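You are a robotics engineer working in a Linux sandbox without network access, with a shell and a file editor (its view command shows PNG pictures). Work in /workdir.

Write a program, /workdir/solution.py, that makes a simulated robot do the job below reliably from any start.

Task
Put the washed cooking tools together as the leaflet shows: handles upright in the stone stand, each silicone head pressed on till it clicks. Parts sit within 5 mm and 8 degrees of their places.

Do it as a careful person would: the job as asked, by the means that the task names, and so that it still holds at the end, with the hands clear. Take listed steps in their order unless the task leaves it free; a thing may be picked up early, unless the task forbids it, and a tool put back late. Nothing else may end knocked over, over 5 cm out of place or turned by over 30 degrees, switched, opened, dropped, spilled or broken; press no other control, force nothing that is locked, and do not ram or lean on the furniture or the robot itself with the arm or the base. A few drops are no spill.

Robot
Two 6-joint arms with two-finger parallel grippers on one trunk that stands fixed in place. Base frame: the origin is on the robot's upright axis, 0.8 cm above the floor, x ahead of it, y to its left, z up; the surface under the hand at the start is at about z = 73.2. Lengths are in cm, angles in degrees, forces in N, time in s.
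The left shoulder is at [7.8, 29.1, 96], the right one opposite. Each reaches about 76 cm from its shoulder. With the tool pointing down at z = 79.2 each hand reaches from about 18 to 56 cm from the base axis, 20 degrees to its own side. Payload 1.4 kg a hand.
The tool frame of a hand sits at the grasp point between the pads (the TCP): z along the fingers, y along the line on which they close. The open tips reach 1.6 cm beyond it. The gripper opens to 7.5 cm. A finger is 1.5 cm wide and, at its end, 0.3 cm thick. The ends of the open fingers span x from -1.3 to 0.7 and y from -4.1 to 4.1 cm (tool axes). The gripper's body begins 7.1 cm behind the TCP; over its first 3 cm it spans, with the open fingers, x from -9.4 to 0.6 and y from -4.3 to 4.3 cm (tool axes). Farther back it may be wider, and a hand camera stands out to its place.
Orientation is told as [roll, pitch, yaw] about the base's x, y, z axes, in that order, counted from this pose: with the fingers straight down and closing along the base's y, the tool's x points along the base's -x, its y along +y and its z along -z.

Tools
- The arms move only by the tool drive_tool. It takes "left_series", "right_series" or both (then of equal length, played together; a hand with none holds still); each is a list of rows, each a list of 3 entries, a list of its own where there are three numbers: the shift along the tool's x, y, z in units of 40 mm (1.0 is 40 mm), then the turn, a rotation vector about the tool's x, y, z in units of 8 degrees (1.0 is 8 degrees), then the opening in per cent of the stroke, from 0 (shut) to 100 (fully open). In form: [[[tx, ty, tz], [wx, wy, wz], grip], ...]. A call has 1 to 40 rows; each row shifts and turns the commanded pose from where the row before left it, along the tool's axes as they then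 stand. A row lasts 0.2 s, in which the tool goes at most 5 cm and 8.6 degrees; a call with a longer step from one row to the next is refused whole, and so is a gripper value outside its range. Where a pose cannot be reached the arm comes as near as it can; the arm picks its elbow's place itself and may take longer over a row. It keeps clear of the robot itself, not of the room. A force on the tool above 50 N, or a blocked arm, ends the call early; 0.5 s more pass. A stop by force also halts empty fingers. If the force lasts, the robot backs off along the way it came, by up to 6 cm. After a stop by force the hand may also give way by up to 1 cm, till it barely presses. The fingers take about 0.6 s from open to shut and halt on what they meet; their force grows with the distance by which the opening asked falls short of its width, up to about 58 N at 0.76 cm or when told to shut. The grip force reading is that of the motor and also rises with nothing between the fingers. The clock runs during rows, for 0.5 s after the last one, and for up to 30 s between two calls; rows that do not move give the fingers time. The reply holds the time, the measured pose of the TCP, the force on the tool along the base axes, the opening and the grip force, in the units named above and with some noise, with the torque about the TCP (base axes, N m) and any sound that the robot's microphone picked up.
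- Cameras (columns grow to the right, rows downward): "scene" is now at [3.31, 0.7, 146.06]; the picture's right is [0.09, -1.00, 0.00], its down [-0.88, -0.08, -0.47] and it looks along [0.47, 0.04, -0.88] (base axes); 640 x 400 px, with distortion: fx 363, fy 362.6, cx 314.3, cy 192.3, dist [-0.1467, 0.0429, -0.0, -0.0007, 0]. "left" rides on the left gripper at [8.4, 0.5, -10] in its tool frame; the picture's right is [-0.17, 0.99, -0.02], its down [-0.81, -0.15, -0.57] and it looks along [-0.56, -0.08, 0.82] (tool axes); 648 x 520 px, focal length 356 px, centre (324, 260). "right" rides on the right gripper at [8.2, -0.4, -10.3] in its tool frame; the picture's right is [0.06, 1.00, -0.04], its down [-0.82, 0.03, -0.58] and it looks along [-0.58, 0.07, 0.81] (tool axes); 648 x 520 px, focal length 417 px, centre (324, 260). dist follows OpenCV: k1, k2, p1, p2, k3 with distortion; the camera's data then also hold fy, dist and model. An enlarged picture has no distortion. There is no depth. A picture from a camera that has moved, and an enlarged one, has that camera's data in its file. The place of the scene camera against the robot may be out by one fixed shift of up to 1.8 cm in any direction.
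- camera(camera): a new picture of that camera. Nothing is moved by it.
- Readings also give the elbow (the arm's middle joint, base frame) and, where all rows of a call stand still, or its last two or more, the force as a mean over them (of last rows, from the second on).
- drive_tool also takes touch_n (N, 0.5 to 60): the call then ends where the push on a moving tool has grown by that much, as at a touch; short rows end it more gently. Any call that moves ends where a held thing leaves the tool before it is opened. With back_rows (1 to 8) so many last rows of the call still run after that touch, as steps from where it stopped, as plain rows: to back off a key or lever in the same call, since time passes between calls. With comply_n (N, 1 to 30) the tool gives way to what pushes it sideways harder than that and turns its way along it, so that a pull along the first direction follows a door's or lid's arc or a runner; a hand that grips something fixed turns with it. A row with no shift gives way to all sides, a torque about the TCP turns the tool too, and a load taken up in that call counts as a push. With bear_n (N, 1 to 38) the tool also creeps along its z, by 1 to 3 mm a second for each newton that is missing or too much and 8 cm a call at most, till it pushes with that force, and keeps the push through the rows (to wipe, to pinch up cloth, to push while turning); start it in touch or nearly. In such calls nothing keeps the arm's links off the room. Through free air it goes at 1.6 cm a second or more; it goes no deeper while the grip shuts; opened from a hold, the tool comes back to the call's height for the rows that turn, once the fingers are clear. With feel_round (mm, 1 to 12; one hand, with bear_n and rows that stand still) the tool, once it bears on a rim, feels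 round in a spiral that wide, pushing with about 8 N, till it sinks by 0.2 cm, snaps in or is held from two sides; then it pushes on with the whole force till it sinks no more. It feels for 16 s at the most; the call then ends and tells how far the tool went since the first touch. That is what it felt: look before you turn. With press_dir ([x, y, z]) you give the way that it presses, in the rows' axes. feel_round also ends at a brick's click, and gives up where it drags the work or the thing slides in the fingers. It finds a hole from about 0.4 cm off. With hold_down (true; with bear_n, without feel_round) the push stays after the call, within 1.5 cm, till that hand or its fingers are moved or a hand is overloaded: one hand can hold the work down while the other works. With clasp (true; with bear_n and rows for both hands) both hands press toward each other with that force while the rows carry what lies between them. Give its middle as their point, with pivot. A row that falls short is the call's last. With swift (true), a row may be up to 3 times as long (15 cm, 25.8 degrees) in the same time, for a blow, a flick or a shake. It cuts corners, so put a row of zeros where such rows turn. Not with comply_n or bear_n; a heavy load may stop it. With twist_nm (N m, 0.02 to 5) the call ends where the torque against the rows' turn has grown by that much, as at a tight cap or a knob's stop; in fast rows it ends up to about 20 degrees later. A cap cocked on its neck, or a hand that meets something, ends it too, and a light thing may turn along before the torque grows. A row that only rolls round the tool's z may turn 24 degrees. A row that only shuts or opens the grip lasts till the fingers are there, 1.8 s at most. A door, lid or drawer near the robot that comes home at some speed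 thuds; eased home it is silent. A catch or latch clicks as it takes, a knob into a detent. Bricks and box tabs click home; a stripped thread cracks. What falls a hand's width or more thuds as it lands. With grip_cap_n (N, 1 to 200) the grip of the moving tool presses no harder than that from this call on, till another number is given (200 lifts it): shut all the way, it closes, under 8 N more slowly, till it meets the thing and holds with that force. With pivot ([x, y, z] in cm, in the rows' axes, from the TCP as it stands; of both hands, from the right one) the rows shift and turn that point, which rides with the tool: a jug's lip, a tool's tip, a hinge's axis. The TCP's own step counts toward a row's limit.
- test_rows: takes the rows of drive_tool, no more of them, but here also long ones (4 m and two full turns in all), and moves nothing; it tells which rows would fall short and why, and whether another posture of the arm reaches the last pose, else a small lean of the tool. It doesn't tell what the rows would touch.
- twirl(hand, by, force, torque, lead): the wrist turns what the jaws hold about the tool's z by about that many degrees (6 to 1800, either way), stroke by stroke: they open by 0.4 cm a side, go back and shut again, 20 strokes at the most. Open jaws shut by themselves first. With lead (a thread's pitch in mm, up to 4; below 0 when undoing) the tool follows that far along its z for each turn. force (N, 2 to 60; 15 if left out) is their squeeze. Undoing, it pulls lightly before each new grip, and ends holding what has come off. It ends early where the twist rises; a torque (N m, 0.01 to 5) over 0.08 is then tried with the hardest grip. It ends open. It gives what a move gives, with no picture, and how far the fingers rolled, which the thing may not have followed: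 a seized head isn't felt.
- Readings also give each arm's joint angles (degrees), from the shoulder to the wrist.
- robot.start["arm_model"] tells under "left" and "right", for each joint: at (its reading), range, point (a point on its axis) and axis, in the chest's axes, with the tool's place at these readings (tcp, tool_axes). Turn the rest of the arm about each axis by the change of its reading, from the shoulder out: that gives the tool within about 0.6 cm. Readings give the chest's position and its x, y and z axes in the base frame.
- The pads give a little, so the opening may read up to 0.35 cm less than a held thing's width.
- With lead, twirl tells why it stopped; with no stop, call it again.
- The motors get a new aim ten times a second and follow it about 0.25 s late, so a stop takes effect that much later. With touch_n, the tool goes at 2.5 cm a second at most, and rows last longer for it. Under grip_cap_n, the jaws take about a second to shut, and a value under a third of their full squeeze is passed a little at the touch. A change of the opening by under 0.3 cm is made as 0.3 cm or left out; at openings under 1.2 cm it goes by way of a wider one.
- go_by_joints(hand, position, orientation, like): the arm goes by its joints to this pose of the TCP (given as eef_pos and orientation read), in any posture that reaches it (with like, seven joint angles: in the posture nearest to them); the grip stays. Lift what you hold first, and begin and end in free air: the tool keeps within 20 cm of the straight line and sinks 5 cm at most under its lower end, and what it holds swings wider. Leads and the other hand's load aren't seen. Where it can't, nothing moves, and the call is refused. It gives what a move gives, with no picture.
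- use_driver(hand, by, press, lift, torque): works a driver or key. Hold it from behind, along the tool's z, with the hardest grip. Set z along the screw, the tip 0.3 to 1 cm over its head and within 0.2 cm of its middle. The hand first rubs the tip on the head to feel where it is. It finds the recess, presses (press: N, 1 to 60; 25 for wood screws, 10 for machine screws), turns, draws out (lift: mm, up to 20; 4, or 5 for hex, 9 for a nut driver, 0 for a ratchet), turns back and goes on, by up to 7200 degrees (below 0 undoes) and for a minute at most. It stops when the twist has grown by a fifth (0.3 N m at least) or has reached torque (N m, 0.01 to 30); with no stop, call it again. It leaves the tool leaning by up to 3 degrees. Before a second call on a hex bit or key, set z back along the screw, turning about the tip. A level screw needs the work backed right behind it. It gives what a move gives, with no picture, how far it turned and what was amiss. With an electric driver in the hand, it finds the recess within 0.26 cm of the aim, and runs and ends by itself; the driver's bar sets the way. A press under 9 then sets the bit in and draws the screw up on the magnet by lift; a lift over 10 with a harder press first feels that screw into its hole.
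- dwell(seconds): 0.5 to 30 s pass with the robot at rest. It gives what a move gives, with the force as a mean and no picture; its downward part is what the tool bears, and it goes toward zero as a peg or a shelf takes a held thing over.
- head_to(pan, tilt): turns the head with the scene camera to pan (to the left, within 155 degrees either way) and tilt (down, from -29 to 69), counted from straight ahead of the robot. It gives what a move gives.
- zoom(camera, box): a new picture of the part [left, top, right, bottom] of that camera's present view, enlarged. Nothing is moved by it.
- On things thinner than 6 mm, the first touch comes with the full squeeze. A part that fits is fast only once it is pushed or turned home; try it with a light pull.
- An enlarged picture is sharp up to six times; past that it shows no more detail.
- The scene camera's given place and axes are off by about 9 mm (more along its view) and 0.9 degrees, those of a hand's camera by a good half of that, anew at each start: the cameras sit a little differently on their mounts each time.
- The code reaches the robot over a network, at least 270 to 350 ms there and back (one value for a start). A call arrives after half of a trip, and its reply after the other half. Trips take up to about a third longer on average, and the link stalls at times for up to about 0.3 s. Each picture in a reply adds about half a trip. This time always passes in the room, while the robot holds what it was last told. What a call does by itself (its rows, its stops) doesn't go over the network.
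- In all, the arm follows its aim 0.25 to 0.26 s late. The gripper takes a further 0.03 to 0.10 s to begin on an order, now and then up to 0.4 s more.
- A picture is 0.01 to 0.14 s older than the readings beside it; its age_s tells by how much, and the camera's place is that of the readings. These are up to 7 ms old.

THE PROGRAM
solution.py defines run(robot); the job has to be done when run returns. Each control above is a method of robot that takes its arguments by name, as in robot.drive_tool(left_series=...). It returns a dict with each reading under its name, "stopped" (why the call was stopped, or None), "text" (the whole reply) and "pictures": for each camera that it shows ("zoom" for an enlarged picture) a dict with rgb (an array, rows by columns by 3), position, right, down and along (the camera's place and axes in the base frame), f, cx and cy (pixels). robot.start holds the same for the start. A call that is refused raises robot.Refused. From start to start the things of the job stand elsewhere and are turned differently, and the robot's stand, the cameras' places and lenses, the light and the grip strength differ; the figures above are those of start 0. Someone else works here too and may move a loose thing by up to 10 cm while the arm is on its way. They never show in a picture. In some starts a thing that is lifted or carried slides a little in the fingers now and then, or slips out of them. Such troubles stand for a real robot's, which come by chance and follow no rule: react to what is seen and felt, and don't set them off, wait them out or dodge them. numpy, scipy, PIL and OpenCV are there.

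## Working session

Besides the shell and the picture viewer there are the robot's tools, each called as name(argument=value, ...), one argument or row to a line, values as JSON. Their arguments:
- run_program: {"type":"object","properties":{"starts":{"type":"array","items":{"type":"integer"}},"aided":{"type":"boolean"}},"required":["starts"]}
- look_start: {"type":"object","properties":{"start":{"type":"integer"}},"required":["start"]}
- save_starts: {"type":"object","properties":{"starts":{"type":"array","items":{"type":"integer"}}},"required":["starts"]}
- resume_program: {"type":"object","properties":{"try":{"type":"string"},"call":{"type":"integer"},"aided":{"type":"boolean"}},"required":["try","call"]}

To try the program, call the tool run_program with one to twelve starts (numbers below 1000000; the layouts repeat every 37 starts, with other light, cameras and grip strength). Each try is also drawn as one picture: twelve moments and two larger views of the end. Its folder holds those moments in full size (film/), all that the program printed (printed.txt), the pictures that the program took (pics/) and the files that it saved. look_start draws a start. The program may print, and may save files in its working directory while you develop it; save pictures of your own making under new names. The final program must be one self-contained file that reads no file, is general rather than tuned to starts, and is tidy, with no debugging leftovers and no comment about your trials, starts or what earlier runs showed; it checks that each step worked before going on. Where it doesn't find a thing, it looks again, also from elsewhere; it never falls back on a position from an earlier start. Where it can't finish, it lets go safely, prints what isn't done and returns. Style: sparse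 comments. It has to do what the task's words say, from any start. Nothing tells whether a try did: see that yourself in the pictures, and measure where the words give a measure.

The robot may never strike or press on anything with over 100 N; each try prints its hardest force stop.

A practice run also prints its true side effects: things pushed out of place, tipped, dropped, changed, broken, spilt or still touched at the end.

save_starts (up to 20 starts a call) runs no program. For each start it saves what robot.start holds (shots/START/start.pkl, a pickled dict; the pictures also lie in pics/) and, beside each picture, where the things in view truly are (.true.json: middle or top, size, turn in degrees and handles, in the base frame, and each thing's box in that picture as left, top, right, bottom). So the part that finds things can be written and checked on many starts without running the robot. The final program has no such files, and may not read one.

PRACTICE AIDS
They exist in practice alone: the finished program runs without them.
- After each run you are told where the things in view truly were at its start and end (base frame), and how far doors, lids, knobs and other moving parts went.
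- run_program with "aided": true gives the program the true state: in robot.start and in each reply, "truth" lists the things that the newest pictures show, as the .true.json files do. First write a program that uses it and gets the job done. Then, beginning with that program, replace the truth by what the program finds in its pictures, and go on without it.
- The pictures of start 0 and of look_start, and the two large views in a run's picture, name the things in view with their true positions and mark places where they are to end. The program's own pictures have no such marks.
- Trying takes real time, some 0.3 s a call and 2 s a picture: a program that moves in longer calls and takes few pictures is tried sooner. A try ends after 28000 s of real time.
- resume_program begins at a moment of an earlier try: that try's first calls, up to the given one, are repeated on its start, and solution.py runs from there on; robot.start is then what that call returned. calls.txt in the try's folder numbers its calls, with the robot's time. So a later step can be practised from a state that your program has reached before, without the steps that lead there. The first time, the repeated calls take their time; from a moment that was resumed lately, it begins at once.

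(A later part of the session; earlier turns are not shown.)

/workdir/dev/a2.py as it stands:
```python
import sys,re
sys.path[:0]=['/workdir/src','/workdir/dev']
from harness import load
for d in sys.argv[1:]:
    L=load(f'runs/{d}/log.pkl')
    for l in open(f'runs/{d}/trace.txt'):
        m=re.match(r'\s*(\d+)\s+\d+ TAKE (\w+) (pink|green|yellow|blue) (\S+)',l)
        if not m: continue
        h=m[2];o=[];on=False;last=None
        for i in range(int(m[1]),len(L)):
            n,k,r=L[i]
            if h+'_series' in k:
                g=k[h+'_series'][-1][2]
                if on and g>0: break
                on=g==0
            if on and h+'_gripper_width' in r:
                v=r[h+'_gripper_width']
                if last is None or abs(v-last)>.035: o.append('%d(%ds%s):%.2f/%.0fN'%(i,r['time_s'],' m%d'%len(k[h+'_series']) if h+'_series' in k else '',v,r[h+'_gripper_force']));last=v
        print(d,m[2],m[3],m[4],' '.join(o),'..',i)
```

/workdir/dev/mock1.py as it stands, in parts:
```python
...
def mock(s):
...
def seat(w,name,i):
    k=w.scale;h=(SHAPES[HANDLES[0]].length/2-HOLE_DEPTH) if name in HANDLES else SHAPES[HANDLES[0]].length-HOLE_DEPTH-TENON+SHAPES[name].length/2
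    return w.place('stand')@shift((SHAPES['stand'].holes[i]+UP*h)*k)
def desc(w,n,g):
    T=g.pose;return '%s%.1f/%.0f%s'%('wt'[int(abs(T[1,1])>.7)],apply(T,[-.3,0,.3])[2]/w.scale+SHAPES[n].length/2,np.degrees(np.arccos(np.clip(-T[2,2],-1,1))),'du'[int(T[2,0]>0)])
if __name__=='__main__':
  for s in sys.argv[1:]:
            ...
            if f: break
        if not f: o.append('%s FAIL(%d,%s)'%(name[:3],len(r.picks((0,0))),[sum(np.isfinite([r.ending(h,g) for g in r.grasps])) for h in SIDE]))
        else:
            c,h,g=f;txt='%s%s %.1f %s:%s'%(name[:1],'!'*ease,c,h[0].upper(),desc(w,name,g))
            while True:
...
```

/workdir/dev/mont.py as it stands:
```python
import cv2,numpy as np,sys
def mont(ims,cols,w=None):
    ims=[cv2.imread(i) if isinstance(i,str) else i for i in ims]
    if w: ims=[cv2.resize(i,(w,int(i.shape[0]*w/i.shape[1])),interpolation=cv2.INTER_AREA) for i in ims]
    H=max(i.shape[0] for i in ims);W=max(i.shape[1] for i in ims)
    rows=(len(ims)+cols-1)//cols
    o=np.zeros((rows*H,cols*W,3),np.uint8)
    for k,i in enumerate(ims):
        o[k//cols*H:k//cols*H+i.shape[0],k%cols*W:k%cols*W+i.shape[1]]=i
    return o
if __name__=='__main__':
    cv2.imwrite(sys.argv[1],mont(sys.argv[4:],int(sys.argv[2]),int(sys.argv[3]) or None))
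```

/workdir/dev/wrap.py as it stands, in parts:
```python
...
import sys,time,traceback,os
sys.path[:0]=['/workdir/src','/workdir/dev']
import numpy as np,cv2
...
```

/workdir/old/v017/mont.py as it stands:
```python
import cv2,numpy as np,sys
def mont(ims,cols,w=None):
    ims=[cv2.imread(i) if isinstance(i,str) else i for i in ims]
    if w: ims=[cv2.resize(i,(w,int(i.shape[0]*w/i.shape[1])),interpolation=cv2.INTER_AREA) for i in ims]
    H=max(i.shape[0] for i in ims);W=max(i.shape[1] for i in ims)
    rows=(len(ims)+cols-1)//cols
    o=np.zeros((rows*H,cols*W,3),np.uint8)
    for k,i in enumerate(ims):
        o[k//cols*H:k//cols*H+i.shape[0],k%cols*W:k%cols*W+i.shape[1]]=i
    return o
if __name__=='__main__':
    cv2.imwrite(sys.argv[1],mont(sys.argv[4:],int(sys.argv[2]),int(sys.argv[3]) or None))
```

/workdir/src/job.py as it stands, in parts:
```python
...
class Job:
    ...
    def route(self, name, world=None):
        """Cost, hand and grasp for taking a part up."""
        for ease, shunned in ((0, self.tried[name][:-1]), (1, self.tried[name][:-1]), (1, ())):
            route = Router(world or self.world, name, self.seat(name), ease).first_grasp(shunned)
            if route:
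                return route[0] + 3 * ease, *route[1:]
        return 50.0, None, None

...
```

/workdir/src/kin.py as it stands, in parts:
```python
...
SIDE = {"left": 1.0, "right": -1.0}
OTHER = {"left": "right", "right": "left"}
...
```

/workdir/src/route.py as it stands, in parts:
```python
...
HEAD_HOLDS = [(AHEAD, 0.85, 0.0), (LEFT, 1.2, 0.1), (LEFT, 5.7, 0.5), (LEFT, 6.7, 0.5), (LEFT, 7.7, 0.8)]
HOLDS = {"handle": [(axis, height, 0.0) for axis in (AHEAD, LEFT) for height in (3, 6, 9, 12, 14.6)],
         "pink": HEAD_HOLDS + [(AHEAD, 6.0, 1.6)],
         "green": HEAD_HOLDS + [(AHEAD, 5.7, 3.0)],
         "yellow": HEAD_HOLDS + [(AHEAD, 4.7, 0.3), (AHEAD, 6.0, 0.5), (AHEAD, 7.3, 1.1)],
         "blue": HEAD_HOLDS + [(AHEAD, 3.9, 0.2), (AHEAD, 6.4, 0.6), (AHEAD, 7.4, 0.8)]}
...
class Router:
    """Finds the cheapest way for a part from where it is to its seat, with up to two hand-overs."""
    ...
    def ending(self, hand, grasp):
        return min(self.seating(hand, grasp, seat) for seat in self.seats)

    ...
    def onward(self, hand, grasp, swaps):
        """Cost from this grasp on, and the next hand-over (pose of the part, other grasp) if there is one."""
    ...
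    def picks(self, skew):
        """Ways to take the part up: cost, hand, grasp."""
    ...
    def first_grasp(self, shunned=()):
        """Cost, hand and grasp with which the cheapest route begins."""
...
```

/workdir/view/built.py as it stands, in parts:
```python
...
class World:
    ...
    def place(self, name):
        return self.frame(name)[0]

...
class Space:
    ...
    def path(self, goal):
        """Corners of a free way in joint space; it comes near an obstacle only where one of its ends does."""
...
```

```bash
cd /workdir && python dev/mont.py view/m.jpg 1 1680 runs/017_start4/fits/0517_green.jpg runs/017_start4/fits/0534_green.jpg runs/017_start4/fits/0576_green.jpg; python dev/a2.py 017_start0 017_start1 017_start2 017_start3 017_start5 017_start6 017_start7 2>&1 | cut -c1-200 | head -5; for s in 0 1 2 3 5 6 7; do echo == $s; grep "TAKE\|GRIP" runs/017_start$s/trace.txt | grep -A1 "pink\|green\|yellow\|blue" | grep -v '^--' | awk '{ if ($3=="TAKE") printf "%s %s %s %s", $1,substr($4,1,1),$5,$6; else printf " [%s/%s]; ", $5,$7} END{print ""}'; done
```

```text
017_start0 right pink t5.7/45d 301(504s m2):0.57/59N 306(512s m13):0.78/58N 307(516s):0.83/58N .. 347
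017_start0 right green t7.7/45d 364(594s m2):0.49/58N .. 409
017_start0 right yellow w0.8/90d 427(684s m2):2.57/58N .. 484
017_start0 left blue w6.9/90d 547(865s m2):4.13/58N .. 599
017_start0 right blue w0.6/75u 530(835s m2):2.57/58N .. 548
== 0
291 r pink t5.7/45d [1.03/0.57]; 355 r green t7.7/45d [0.49/0.49]; 417 r yellow w0.8/90d [2.77/2.57]; 492 l blue w6.9/90d514 r blue w0.6/75u [2.74/2.57]; 535 l blue w3.9/45d [4.29/4.13]; 
== 1
303 r pink w6.0/30d [5.42/5.21]; 380 l green t6.7/45d [0.59/0.59]; 447 r yellow w0.9/60u469 r yellow w4.7/60u [3.08/2.97]; 485 l yellow w0.8/45u [2.56/2.31]; 571 r blue w3.9/75d [3.89/3.63]; 
== 2
367 r pink w6.0/30d [5.89/3.96]; 437 l green t7.7/45d [0.48/0.55]; 455 r green w0.8/90d [2.72/2.57]; 524 r yellow w0.8/90d [2.72/2.56]; 588 r blue w4.2/75d [4.22/3.94]; 
== 3
352 r pink t5.7/30u [0.89/0.49]; 368 l pink w0.8/90d [2.71/2.36]; 439 l green t5.7/30d [0.74/0.72]; 512 r yellow w0.9/60u [2.68/2.51]; 575 r blue w8.1/60d597 r blue w3.9/60d [4.17/3.88]; 
== 5
341 l pink t5.7/60d [0.95/0.51]; 412 l green t6.7/30d [0.57/0.55]; 479 r yellow w0.6/90u [2.54/2.38]; 496 l yellow t5.7/15d [0.98/0.86]; 563 r blue w1.1/90d [2.55/2.61]; 
== 6
333 r pink t5.7/30d [0.92/0.51]; 401 r green t7.7/45d [0.50/0.47]; 495 r yellow w0.8/60u [2.62/2.45]; 510 l yellow w6.0/45d [3.26/3.12]; 581 r blue w4.1/90d [4.07/3.57]; 618 r blue w0.6/90u [2.61/2.49]; 634 l blue w6.4/15d [3.75/3.65]; 
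== 7
293 r pink t6.7/45d [0.79/0.43]; 363 r green t5.7/30d [0.77/0.70]; 426 r yellow w4.2/105u [3.19/3.04]; 445 l yellow t6.7/60d [0.79/0.73]; 545 r blue w0.9/60u575 r blue w0.9/60u605 r blue w0.7/90u [2.57/2.56]; 625 l blue w3.9/45d [4.00/3.52]; 
```

View /workdir/view/m.jpg

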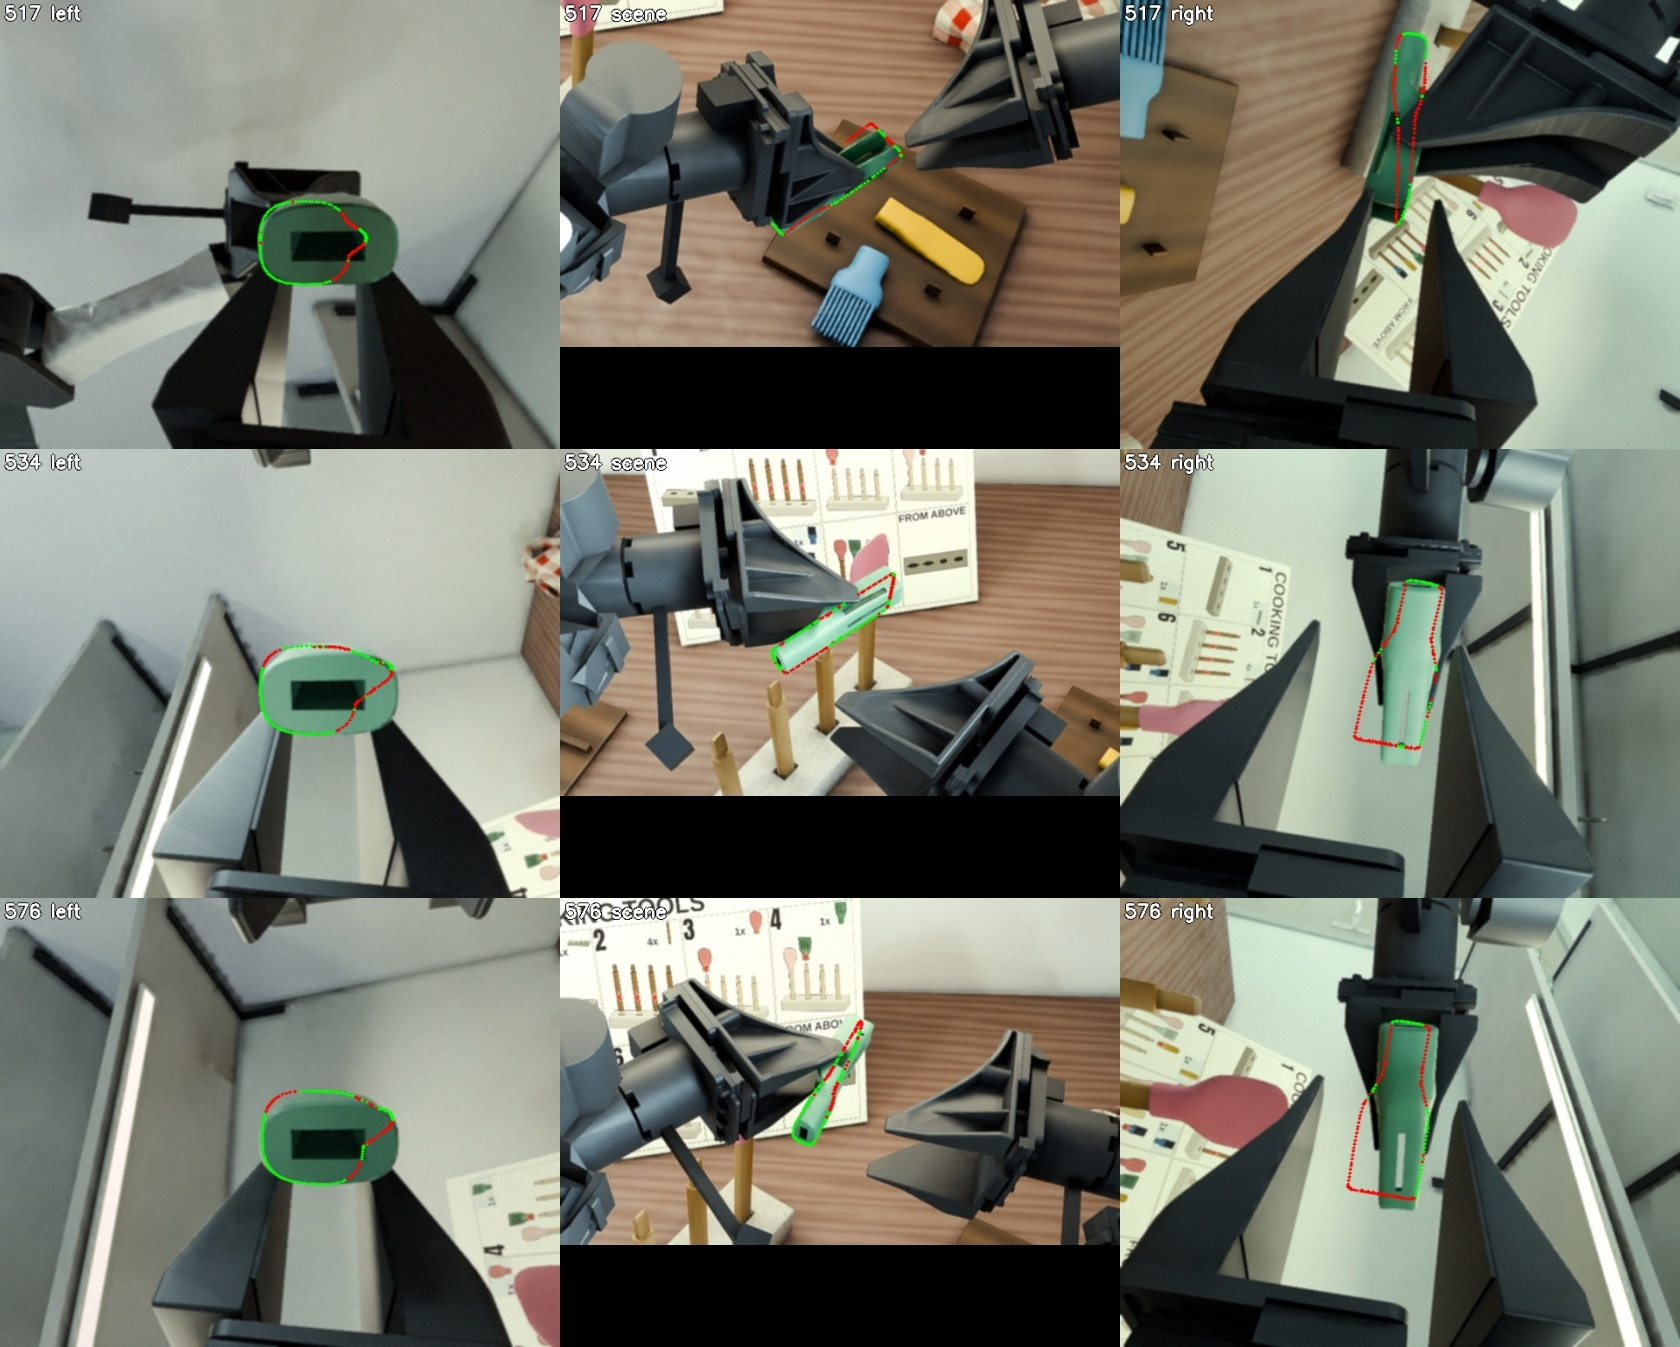

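```bash
cd /workdir && cat src/kin.py && cat > dev/mock2.py <<'EOF'
import sys;sys.path[:0]=['/workdir/src','/workdir/dev']
from mock1 import *
import route
def chain(w,name,S):
    for ease in (0,1):
        r=Router(w,name,S,ease);f=r.first_grasp()
        if f: break
    if not f: return 50,'%s FAIL(%d,%s)'%(name[:3],len(r.picks((0,0))),[sum(np.isfinite([r.ending(h,g) for g in r.grasps])) for h in SIDE])
    c,h,g=f;c0=c+3*ease;txt='%s%s %.1f %s:%s'%(name[:1],'!'*ease,c,h[0].upper(),desc(w,name,g))
    while True:
        c,nx=r.onward(h,g,1)
        if not np.isfinite(c): c,nx=r.onward(h,g,2)
        if nx is None: break
        h=OTHER[h];g=nx[1];txt+='>'+desc(w,name,g)
    return c0,txt
if __name__=='__main__':
  if sys.argv[1]=='noedge':
    route.HOLDS['pink']=route.HOLDS['green']=HEAD_HOLDS;sys.argv.pop(1)
  for s in sys.argv[1:]:
    w0=mock(s);T=w0.place('stand')
    print(s,'stand',T[:2,3].round(),'yaw %.0f'%np.degrees(np.arctan2(T[1,0],T[0,0])),'k %.2f'%w0.scale,' '.join('%s%s'%(n[0],w0.place(n)[:2,3].round()) for n in HEADS if n in w0.holder))
    for i,n in enumerate(HANDLES): w0.put(n,seat(w0,n,i),.1,.1)
    for order in ([0,1,2,3],[3,2,1,0]):
        w=copy.deepcopy(w0);o=[];tot=0
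        for name,i in zip(HEADS,order):
            if name in w.holder:
                c,t=chain(w,name,seat(w,name,i));o.append(t);tot+=c
            w.put(name,seat(w,name,i),.1,.1)
        print('   %5.1f'%tot,' | '.join(o),flush=True)
EOF
export OMP_NUM_THREADS=1; (python dev/mock2.py noedge 0 1 2 3 4 5 6 7 8 9 > view/a.txt 2>&1 &  python dev/mock2.py noedge 10 11 12 13 14 15 16 17 18 19 > view/b.txt 2>&1; wait); cat view/a.txt view/b.txt
```

```text
import contextlib
import copy
import functools
import itertools

import cv2
import numpy as np
from scipy.linalg import block_diag
from scipy.spatial.transform import Rotation

# ---- Geometry and the arms' kinematics (cm, degrees) ----

SIDE = {"left": 1.0, "right": -1.0}
OTHER = {"left": "right", "right": "left"}
AHEAD, LEFT, UP = np.eye(3)
DOWN = np.diag([-1.0, 1.0, -1.0])
LIMITS = np.array([[-148, 173], [-88, 118], [14, 175], [-88, 88], [2, 178], [-118, 118]], float)
STIFFNESS = np.array([6.0, 6.0, 6.0, 0.21, 0.21, 0.21])
STROKE = 7.5


def norm(v):
    return np.linalg.norm(v, axis=-1)


def unit(v):
    return np.asarray(v, float) / np.maximum(norm(v), 1e-9)[..., None]


def dot(a, b):
    return (a * b).sum(-1)


def turn(axis, degrees):
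    return Rotation.from_rotvec(unit(axis) * np.radians(degrees)[..., None]).as_matrix()


def rotvec(R):
    return Rotation.from_matrix(R[..., :3, :3]).as_rotvec()


def pose(R=np.eye(3), p=(0, 0, 0)):
    T = np.zeros(np.broadcast_shapes(np.shape(R)[:-2], np.shape(p)[:-1]) + (4, 4))
    T[..., :3, :3], T[..., :3, 3], T[..., 3, 3] = R, p, 1.0
    return T


def shift(p):
    return pose(p=p)


def nudge(d):
    return pose(Rotation.from_rotvec(d[3:6]).as_matrix(), d[:3])


def inv(T):
    return np.linalg.inv(T)


def apply(T, points):
    origin = T[:3, 3] if T.ndim == 2 else T[..., None, :3, 3]
    return np.asarray(points, float) @ np.swapaxes(T[..., :3, :3], -1, -2) + origin


def adjoint(T):
    R = T[:3, :3]
    return np.block([[R, np.cross(T[:3, 3], R.T).T], [np.zeros((3, 3)), R]])


def apart(A, B):
    """Distance and angle between two poses."""
    D = inv(A) @ B
    return norm(D[..., :3, 3]), np.degrees(norm(rotvec(D)))


def between(A, B, shares):
    D, shares = inv(A) @ B, np.asarray(shares)[:, None]
    return A @ pose(Rotation.from_rotvec(rotvec(D) * shares).as_matrix(), D[:3, 3] * shares)


def spread(cm, degrees, frame=np.eye(4)):
    """Covariance of a pose, from deviations along and about the axes of a frame given relative to it."""
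    A = adjoint(frame) * np.r_[np.ones(3) * cm, np.ones(3) * np.radians(degrees)]
    return A @ A.T


def links(hand, q):
    """Points along the arm (foot, shoulder, elbow, bend, wrist, ball, motor), the joint axes and the tool pose."""
    s, a = SIDE[hand], np.moveaxis(np.radians(q), -1, 0)[..., None]
    out = np.cos(a[0]) * AHEAD - s * np.sin(a[0]) * LEFT
    side = np.cos(a[0]) * LEFT + s * np.sin(a[0]) * AHEAD

    def leaning(angle):
        return np.sin(angle) * out + np.cos(angle) * UP

    foot = np.array([6.0, 30.0 * s, 96.0]) + 0 * out
    shoulder = foot + 2.0 * out
    elbow = shoulder + 26.4 * leaning(a[1])
    bend = elbow + 6.0 * leaning(a[1] + a[2] - np.pi / 2)
    wrist = bend + 24.5 * leaning(a[1] + a[2])
    d, u = leaning(a[1] + a[2] + a[3]), leaning(a[1] + a[2] + a[3] - np.pi / 2)
    ball = wrist + 7.4 * d
    c, r = s * (a[4] - np.pi / 2), -s * a[5]
    z, y = np.cos(c) * d + np.sin(c) * side, np.cos(c) * side - np.sin(c) * d
    x, y = np.sin(r) * y - np.cos(r) * u, np.sin(r) * u + np.cos(r) * y
    return (np.stack([foot, shoulder, elbow, bend, wrist, ball, ball + 6.0 * u], -2),
            np.stack([0 * out - s * UP, side, side, side, s * u, -s * z], -2),
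            pose(np.stack([x, y, z], -1), ball + 16.63 * z + 4.4 * x))


def fk(hand, q):
    return links(hand, q)[2]


def leeway(q):
    return np.minimum(q - LIMITS[:, 0], LIMITS[:, 1] - q).min(-1)


def ik(hand, T):
    """Joint angles for tool poses; out of reach, they lie beyond the limits."""
    s, x, z = SIDE[hand], T[..., :3, 0], T[..., :3, 2]
    ball = T[..., :3, 3] - 16.63 * z - 4.4 * x - np.array([6.0, 30.0 * s, 96.0])
    out = unit(ball * [1, 1, 0])
    side = np.cross(UP, out)
    c, b = np.arcsin(np.clip(dot(z, side), -1, 1)), np.arctan2(-z[..., 2], dot(z, out))
    u = np.sin(b)[..., None] * out + np.cos(b)[..., None] * UP
    r = np.arctan2(dot(x, np.cross(u, z)), -dot(x, u))
    far, high, fore = dot(ball, out) - 2.0 - 7.4 * np.cos(b), ball[..., 2] + 7.4 * np.sin(b), np.hypot(24.5, 6.0)
    bend = np.arccos(np.clip((far ** 2 + high ** 2 - 26.4 ** 2 - fore ** 2) / (2 * 26.4 * fore), -1, 1))
    q2 = np.arctan2(far, high) - np.arctan2(fore * np.sin(bend), 26.4 + fore * np.cos(bend))
    q1, q3 = -s * np.arctan2(out[..., 1], out[..., 0]), bend + np.arctan2(6.0, 24.5)
    return np.degrees(np.stack([q1, q2, q3, b - q2 - q3 + np.pi / 2, np.pi / 2 + s * c, -s * r], -1))


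def jacobian(hand, q, point=(0, 0, 0)):
    """Shift (cm) and turn (rad) of a point that rides on the tool, for a degree of each joint."""
    points, axes, _ = links(hand, q)
    return np.radians(np.hstack([np.cross(axes, point - points[[0, 1, 2, 4, 5, 5]]), axes])).T


def weight_torques(hand, q):
    points, axes, T = links(hand, q)
    centres = np.array([(points[1] + points[2]) / 2, (points[3] + points[4]) / 2, points[5], points[5] + 6 * T[:3, 2]])
    carried = np.array([[1, 1, 1, 1], [1, 1, 1, 1], [0, 1, 1, 1], [0, 0, 1, 1], [0, 0, 0, 1], [0, 0, 0, 1]])
    weights = carried * [0.144, 0.096, 0.046, 0.098]
    levers = weights @ centres - weights.sum(1)[:, None] * points[[0, 1, 2, 4, 5, 5]]
    return dot(axes, np.cross(UP, levers))


def lead(hand, q, point):
    """How far the aims of the soft joints must be ahead for each newton that a point of the tool pushes down."""
    return -np.degrees(jacobian(hand, q, apply(fk(hand, q), point))[2]) / 100 / STIFFNESS


def read_pose(reply, hand):
    R = Rotation.from_euler("xyz", reply[hand + "_orientation"], degrees=True).as_matrix()
    return pose(R @ DOWN, reply[hand + "_eef_pos"])
0 stand [50. -0.] yaw -101 k 1.03 p[ 41. -42.] g[ 38. -28.] y[ 40. -39.] b[ 36. -21.]
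    20.0 p 9.4 R:t5.7/30u>w0.8/90d>t7.7/60d | g 3.1 R:t5.7/45d | y 2.0 R:w1.0/90d | b 5.5 R:w0.9/60u>w3.9/45d
    13.8 p 2.7 R:t5.7/45d | g 3.7 R:t7.7/45d | y 1.9 R:w1.0/90d | b 5.4 R:w0.9/60u>w3.9/45d
1 stand [48. -1.] yaw -52 k 0.93 p[ 52. -30.] g[ 43. -22.] y[ 58. -29.] b[ 48. -34.]
    19.6 p 5.2 R:t6.7/0d>t1.2/75d | g 3.8 L:t7.7/45d | y 7.9 R:w4.7/60u>w0.8/180d>w4.7/60d | b 2.7 R:w4.4/75d
    62.3 pin FAIL(30,[np.int64(0), np.int64(0)]) | g 3.0 L:t6.7/45d | y 6.6 R:w4.7/60u>w0.8/45u | b 2.7 R:w4.4/75d
2 stand [43.  6.] yaw -9 k 1.01 p[ 52. -27.] g[ 39. -24.] y[ 46. -17.] b[ 47. -30.]
    11.7 p 4.2 R:t5.7/45d | g 3.5 L:t7.7/45d | y 2.0 R:w1.0/90d | b 2.0 R:w1.1/90d
    12.8 p 5.0 R:t7.7/60d | g 2.6 L:t6.7/45d | y 2.3 R:w1.0/90d | b 2.7 R:w4.1/90d
3 stand [44.  8.] yaw -155 k 1.00 p[ 52. -22.] g[ 39. -19.] y[ 44. -12.] b[ 58. -27.]
    16.1 p 5.0 R:t5.7/30u>w0.8/90d | g 2.9 L:t5.7/30d | y 5.4 R:w4.7/60u | b 2.9 R:w4.2/75d
    17.4 p 2.4 R:t5.7/30d | g 3.2 R:t6.7/30d | y 6.5 R:w4.7/60u>w0.9/75d | b 5.3 R:w0.9/60u>w6.4/45d
4 stand [48.  9.] yaw -35 k 1.04 p[ 47. -28.] g[ 45. -15.] y[ 44. -25.] b[ 39. -17.]
    66.4 p 5.5 R:t6.7/45d>t1.2/75d | gre FAIL(16,[np.int64(10), np.int64(4)]) | y 8.1 R:w0.7/90u>w4.7/0d>w0.9/90d | b 2.8 R:w4.3/75d
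    70.4 p! 10.2 R:t1.4/45u>t5.7/75d>w0.9/90d | gre FAIL(16,[np.int64(10), np.int64(4)]) | y 4.4 R:w0.7/90u>t5.7/30d | b 2.8 R:w4.3/75d
5 stand [44. 14.] yaw -9 k 0.95 p[ 53. -18.] g[ 43. -11.] y[ 48. -11.] b[ 37. -17.]
    15.5 p 5.8 R:t5.7/30u>w0.8/60u | g 2.5 L:t6.7/30d | y 5.0 R:w0.7/75u>t5.7/15d | b 2.1 R:w1.2/90d
    16.5 p 7.2 L:t8.3/75d>w0.8/90d | g 2.3 L:t5.7/30d | y 4.5 R:w0.7/75u>t6.7/30d | b 2.6 R:w1.2/90d
6 stand [44. 13.] yaw -106 k 0.97 p[ 52. -18.] g[ 40. -12.] y[45. -9.] b[ 37. -18.]
    70.5 pin FAIL(34,[np.int64(0), np.int64(0)]) | g! 9.7 R:t5.7/30u>w0.8/90d>t7.7/60d | y 3.8 R:w1.0/75d | b 4.0 R:w6.8/75d
    16.5 p 2.4 R:t5.7/30d | g 3.6 R:t7.7/45d | y 5.1 R:w0.9/60u>w6.0/45d | b 5.3 R:w1.0/105d>w6.4/15d
7 stand [45. -2.] yaw -156 k 0.96 p[ 37. -36.] g[ 34. -26.] y[ 42. -25.] b[ 27. -36.]
    17.0 p 2.7 R:t6.7/45d | g 2.3 R:t5.7/30d | y 7.1 R:w5.3/75d>w0.8/90d | b 4.8 R:w0.7/90u>w6.4/30d
    16.6 p 2.2 R:t6.7/30d | g 2.5 R:t6.7/30d | y 6.6 R:w5.3/75d>w0.8/90d | b 5.2 R:w0.7/90u>w6.4/45d
8 stand [50. -0.] yaw -19 k 0.95 p[ 56. -33.] g[ 46. -24.] y[ 49. -21.] b[ 43. -34.]
    19.6 p 3.2 R:t5.7/45d | g 4.2 R:t7.7/45d | y 8.4 R:w4.3/90u>w0.9/180u>w4.7/60d | b 3.8 R:w4.4/90d
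    22.3 p! 5.9 R:t7.7/60d | g 3.7 R:t5.7/45d | y 5.7 R:w4.3/90u>t6.7/30d | b 4.0 R:w7.0/75d
9 stand [59. -2.] yaw -108 k 0.95 p[ 58. -35.] g[ 50. -26.] y[ 45. -23.] b[ 53. -32.]
    62.4 pin FAIL(0,[np.int64(2), np.int64(4)]) | g 4.7 R:t6.7/45d>w0.8/90d | y 5.5 R:w0.9/60u>w4.7/60d | b 2.2 R:w1.1/90d
    62.1 pin FAIL(0,[np.int64(2), np.int64(26)]) | g 4.6 R:t5.7/30d>w0.8/90d | y 5.4 R:w0.9/60u>w4.7/60d | b 2.2 R:w1.1/90d
10 stand [ 37. -12.] yaw -78 k 1.00 p[ 41. -44.] g[ 34. -35.] y[ 49. -42.] b[ 28. -32.]
    21.8 p 4.0 R:t5.7/15u | g 4.1 R:t5.7/30d | y 8.0 R:w4.7/120d>w0.8/75u>w6.0/30d | b 5.6 L:w0.8/135d>w3.9/45d
   108.4 pin FAIL(25,[np.int64(2), np.int64(0)]) | gre FAIL(19,[np.int64(8), np.int64(2)]) | y 4.5 R:w0.8/120d>t5.7/30d | b 3.9 R:w1.5/75d
11 stand [ 52. -14.] yaw -165 k 0.98 p[ 56. -42.] g[ 47. -31.] y[ 52. -41.] b[ 46. -44.]
    16.4 p 3.0 R:t6.7/45d | g 2.8 R:t5.7/30d | y 5.1 R:w1.0/105d>w4.7/60d | b 5.5 R:w6.4/105d>w0.8/90d
    17.0 p 2.5 R:t6.7/30d | g 3.0 R:t5.7/15d | y 5.8 R:w1.0/105d>w4.7/75d | b 5.7 R:w6.4/105d>w0.8/90d
12 stand [54. 12.] yaw -55 k 1.06 p[ 57. -21.] g[ 47. -15.] y[ 51. -13.] b[45. -9.]
    23.2 p! 6.1 R:t5.7/15u>w0.8/90d | g 3.7 L:t7.7/45d | y 5.0 R:w0.7/75u>w4.7/60d | b 5.5 L:w0.7/90u>w3.9/60d
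    21.2 p! 6.1 R:t5.7/15u>w0.8/90d | g 2.6 L:t6.7/45d | y 4.9 R:w0.7/90u>t6.7/45d | b 4.5 R:w0.8/75u>w3.9/45d
13 stand [48. -8.] yaw -34 k 0.99 p[ 54. -41.] g[ 45. -32.] y[ 59. -38.] b[ 42. -44.]
    29.5 p 5.0 R:t6.7/30d>t1.2/75d | g! 10.6 L:t7.9/75d>w0.8/180u>t5.7/30d | y 8.5 R:w0.9/105d>w4.7/0d>w0.8/90d | b 2.4 R:w4.2/75d
    13.2 p 3.1 R:t5.7/45d | g 3.0 R:t6.7/45d | y 4.6 R:w0.9/105d>t6.7/45d | b 2.5 R:w4.2/75d
14 stand [51.  7.] yaw -34 k 1.06 p[ 54. -21.] g[ 45. -13.] y[ 42. -22.] b[ 49. -12.]
    18.5 p 6.2 R:t6.7/0d>t1.2/75d | g 3.2 L:t6.7/30d | y 7.1 R:w0.7/75u>w4.7/30d>w0.8/75d | b 2.0 R:w1.0/90d
    59.3 pin FAIL(14,[np.int64(2), np.int64(2)]) | g 2.9 L:t6.7/45d | y 4.3 R:w0.7/75u>t5.7/30d | b 2.2 R:w1.0/90d
15 stand [41.  6.] yaw -92 k 1.01 p[ 46. -26.] g[ 38. -16.] y[ 50. -28.] b[ 37. -31.]
    17.8 p 6.7 R:t5.7/30u>t1.2/60u | g 2.7 R:t6.7/45d | y 4.9 R:w0.7/75u>w6.0/30d | b 3.4 R:w1.5/75d
    16.3 p 2.7 R:t5.7/30d | g 3.0 R:t6.7/30d | y 5.0 R:w0.7/90u>w6.0/30d | b 5.6 R:w1.2/90d>w6.4/15d
16 stand [47.  4.] yaw -42 k 1.02 p[ 48. -24.] g[ 38. -16.] y[ 41. -30.] b[ 33. -17.]
    11.0 p 3.2 L:t6.7/60d | g 2.7 L:t6.7/30d | y 2.2 R:w1.0/75d | b 2.9 R:w4.4/75d
    12.7 p 5.1 L:t7.9/60d | g 2.5 L:t5.7/30d | y 2.2 R:w1.0/75d | b 3.0 R:w4.4/75d
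17 stand [42.  3.] yaw -30 k 1.04 p[ 53. -26.] g[ 39. -22.] y[ 44. -24.] b[ 44. -17.]
    59.3 pin FAIL(24,[np.int64(30), np.int64(2)]) | g 3.5 L:t7.7/45d | y 3.5 R:w1.2/90d | b 2.2 R:w1.1/90d
    21.0 p 9.6 R:t5.7/30d>w0.8/90d>t5.7/45u | g 2.6 L:t6.7/45d | y 3.9 R:w1.2/90d | b 4.8 R:w1.0/105d>t5.7/30d
18 stand [43. -7.] yaw -136 k 0.94 p[ 48. -36.] g[ 41. -25.] y[ 53. -36.] b[ 38. -40.]
    15.2 p 3.1 R:t6.7/45d | g 2.3 R:t5.7/30d | y 5.1 R:w0.7/135d>w6.0/45d | b 4.7 R:w0.8/120d>w3.9/30d
    14.5 p 2.3 R:t5.7/15d | g 2.6 R:t6.7/30d | y 5.1 R:w0.7/135d>w6.0/45d | b 4.6 R:w0.8/120d>w3.9/30d
19 stand [43.  0.] yaw -167 k 0.93 p[ 42. -32.] g[ 33. -25.] y[ 44. -24.] b[ 32. -31.]
    16.1 p 4.2 R:t6.7/45d | g 2.4 R:t5.7/30d | y 4.9 R:w1.0/105d>t5.7/45d | b 4.5 R:w0.9/60u
    16.2 p 2.5 R:t6.7/15d | g 2.6 R:t6.7/30d | y 5.0 R:w1.0/105d>w6.0/45d | b 6.1 R:w7.4/105u>w0.9/90d
```

```bash
cd /workdir && python dev/a2.py 017_start1 017_start2 017_start3 017_start4 017_start5 017_start6 017_start7 016_start1 016_start4 2>&1 | cut -c1-220 | grep -v handle
```

```text
017_start1 right pink w6.0/30d 315(530s m2):5.21/55N 316(533s m7):5.25/55N .. 372
017_start1 left green t6.7/45d 391(638s m2):0.59/55N .. 439
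017_start1 right yellow w0.9/60u 480(768s m2):2.97/55N .. 499
017_start1 right yellow w4.7/60u 480(768s m2):2.97/55N .. 499
017_start1 left yellow w0.8/45u 498(797s m2):2.31/55N .. 563
017_start1 right blue w3.9/75d 587(928s m2):3.63/55N 592(938s m23):3.46/46N .. 651
017_start2 right pink w6.0/30d 378(588s m2):3.96/47N 383(596s m16):5.66/52N 384(600s):5.73/52N .. 429
017_start2 left green t7.7/45d 449(679s m2):0.55/52N .. 470
017_start2 right green w0.8/90d 469(703s m2):2.57/52N .. 516
017_start2 right yellow w0.8/90d 536(795s m2):2.56/52N .. 580
017_start2 right blue w4.2/75d 602(886s m2):3.94/52N 637(928s m1):3.90/50N .. 656
017_start3 right pink t5.7/30u 363(621s m2):0.49/59N 381(647s):0.68/59N .. 382
017_start3 left pink w0.8/90d 381(647s m2):2.36/59N 382(648s):1.67/59N 389(662s m24):2.24/60N 390(667s):2.51/58N .. 431
017_start3 left green t5.7/30d 451(745s m2):0.72/59N .. 504
017_start3 right yellow w0.9/60u 523(843s m2):2.51/59N .. 567
017_start3 right blue w8.1/60d 612(981s m2):3.88/59N 617(991s m20):3.84/58N .. 666
017_start3 right blue w3.9/60d 612(981s m2):3.88/59N 617(991s m20):3.84/58N .. 666
017_start4 right pink w6.0/60d 365(573s m2):5.84/58N 366(575s m7):5.88/58N .. 416
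017_start4 left green w6.1/60d 438(675s m2):0.00/40N .. 439
017_start4 left green w6.1/60d 458(707s m2):0.00/41N .. 459
017_start4 right green t5.7/30d 494(765s m2):0.72/58N 512(793s):0.76/59N .. 513
017_start4 left green w5.7/150d 512(793s m2):4.76/55N 513(795s):2.52/53N 514(798s):2.40/48N 615(992s):2.36/49N .. 654
017_start4 right green w0.8/75d  .. 656
017_start4 right green w0.8/75d  .. 656
017_start4 right green w0.9/75d  .. 656
017_start4 right green w0.8/90d  .. 656
017_start4 right green w0.9/75d  .. 656
017_start4 right green w0.8/75d  .. 656
017_start5 left pink t5.7/60d 356(559s m2):0.51/54N 363(568s m16):0.74/54N 364(572s):0.82/54N .. 404
017_start5 left green t6.7/30d 424(645s m2):0.55/54N 436(665s):0.51/54N .. 471
017_start5 right yellow w0.6/90u 491(731s m2):2.38/54N .. 509
017_start5 left yellow t5.7/15d 508(757s m2):0.86/54N .. 555
017_start5 right blue w1.1/90d 578(844s m2):2.61/55N 579(846s m9):2.42/54N .. 621
017_start6 right pink t5.7/30d 343(544s m2):0.51/59N 348(551s m11):0.76/60N 349(555s):0.84/59N .. 393
017_start6 right green t7.7/45d 411(632s m2):0.47/59N .. 487
017_start6 right yellow w0.8/60u 505(748s m2):2.45/59N .. 524
017_start6 left yellow w6.0/45d 523(775s m2):3.12/59N .. 573
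017_start6 right blue w4.1/90d 591(864s m2):3.57/59N .. 598
017_start6 right blue w0.6/90u 629(924s m2):2.49/60N .. 648
017_start6 left blue w6.4/15d 647(950s m2):3.65/59N .. 697
017_start7 right pink t6.7/45d 302(498s m2):0.43/60N 307(506s m16):0.65/60N 308(510s):0.69/60N .. 355
017_start7 right green t5.7/30d 373(601s m2):0.70/60N .. 418
017_start7 right yellow w4.2/105u 440(689s m2):3.04/60N 441(692s m8):3.09/60N .. 460
017_start7 left yellow t6.7/60d 459(718s m2):0.73/60N .. 537
017_start7 right blue w0.9/60u 566(875s m2):0.00/46N .. 567
017_start7 right blue w0.9/60u 596(925s m2):0.00/41N .. 597
017_start7 right blue w0.7/90u 620(958s m2):2.56/60N .. 640
017_start7 left blue w3.9/45d 639(987s m2):3.52/56N .. 700
016_start1 right pink w5.9/30d 373(590s m2):5.21/55N .. 429
016_start1 left green t5.7/45d 451(693s m2):0.96/55N 489(744s m1):0.92/55N .. 517
016_start1 right yellow w1.1/60u  .. 548
016_start4 right pink w5.9/45d 397(622s m2):5.84/58N 398(625s m8):5.88/58N .. 475
016_start4 left green w7.0/60d 497(749s m2):0.00/45N .. 501
016_start4 left green w5.9/75d 520(789s m2):0.00/45N .. 521
016_start4 right green t5.7/30d 554(852s m2):0.76/58N 576(885s):0.80/58N 577(886s):0.76/58N 580(897s):0.72/58N 581(900s m9):0.68/58N 597(924s):0.72/58N 598(925s):0.68/58N 617(960s):0.72/58N 618(962s):0.68/58N 624(981s):0
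016_start4 left green w5.9/150d 576(885s m2):4.84/54N .. 577
016_start4 left green w5.9/150d 597(924s m2):4.72/56N .. 598
016_start4 left green w5.9/150d 617(960s m2):4.80/53N .. 618
016_start4 left green w5.9/150d 638(997s m2):4.76/55N .. 639
016_start4 left green w5.9/150d 659(1033s m2):4.76/56N .. 660
```

```bash
cd /workdir && grep -n "TROUBLE" runs/017_start[0-35-7]/trace.txt | cut -c1-170
```

```text
runs/017_start0/trace.txt:641: 506   798 TROUBLE stopped in row 1 (left hand): the force on the tool passed its limit at 52 N (the readings are from after the stop)
runs/017_start1/trace.txt:249: 193   338 TROUBLE not where it was: yellow
runs/017_start1/trace.txt:589: 450   720 TROUBLE not where it was: yellow
runs/017_start2/trace.txt:84:  71   155 TROUBLE handle 2 has slid in the fingers
runs/017_start2/trace.txt:210: 172   301 TROUBLE handle 4 has slid in the fingers
runs/017_start3/trace.txt:234: 190   354 TROUBLE not where it was: handle 4
runs/017_start3/trace.txt:727: 589   946 TROUBLE stopped in row 2 (right hand): the held thing left the tool
runs/017_start5/trace.txt:426: 356   560 TROUBLE the left arm does not reach
runs/017_start6/trace.txt:752: 599   879 TROUBLE blue could not be brought to its seat as it was held
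runs/017_start7/trace.txt:701: 568   883 TROUBLE the grip on blue did not take
runs/017_start7/trace.txt:742: 598   932 TROUBLE the grip on blue did not take
```

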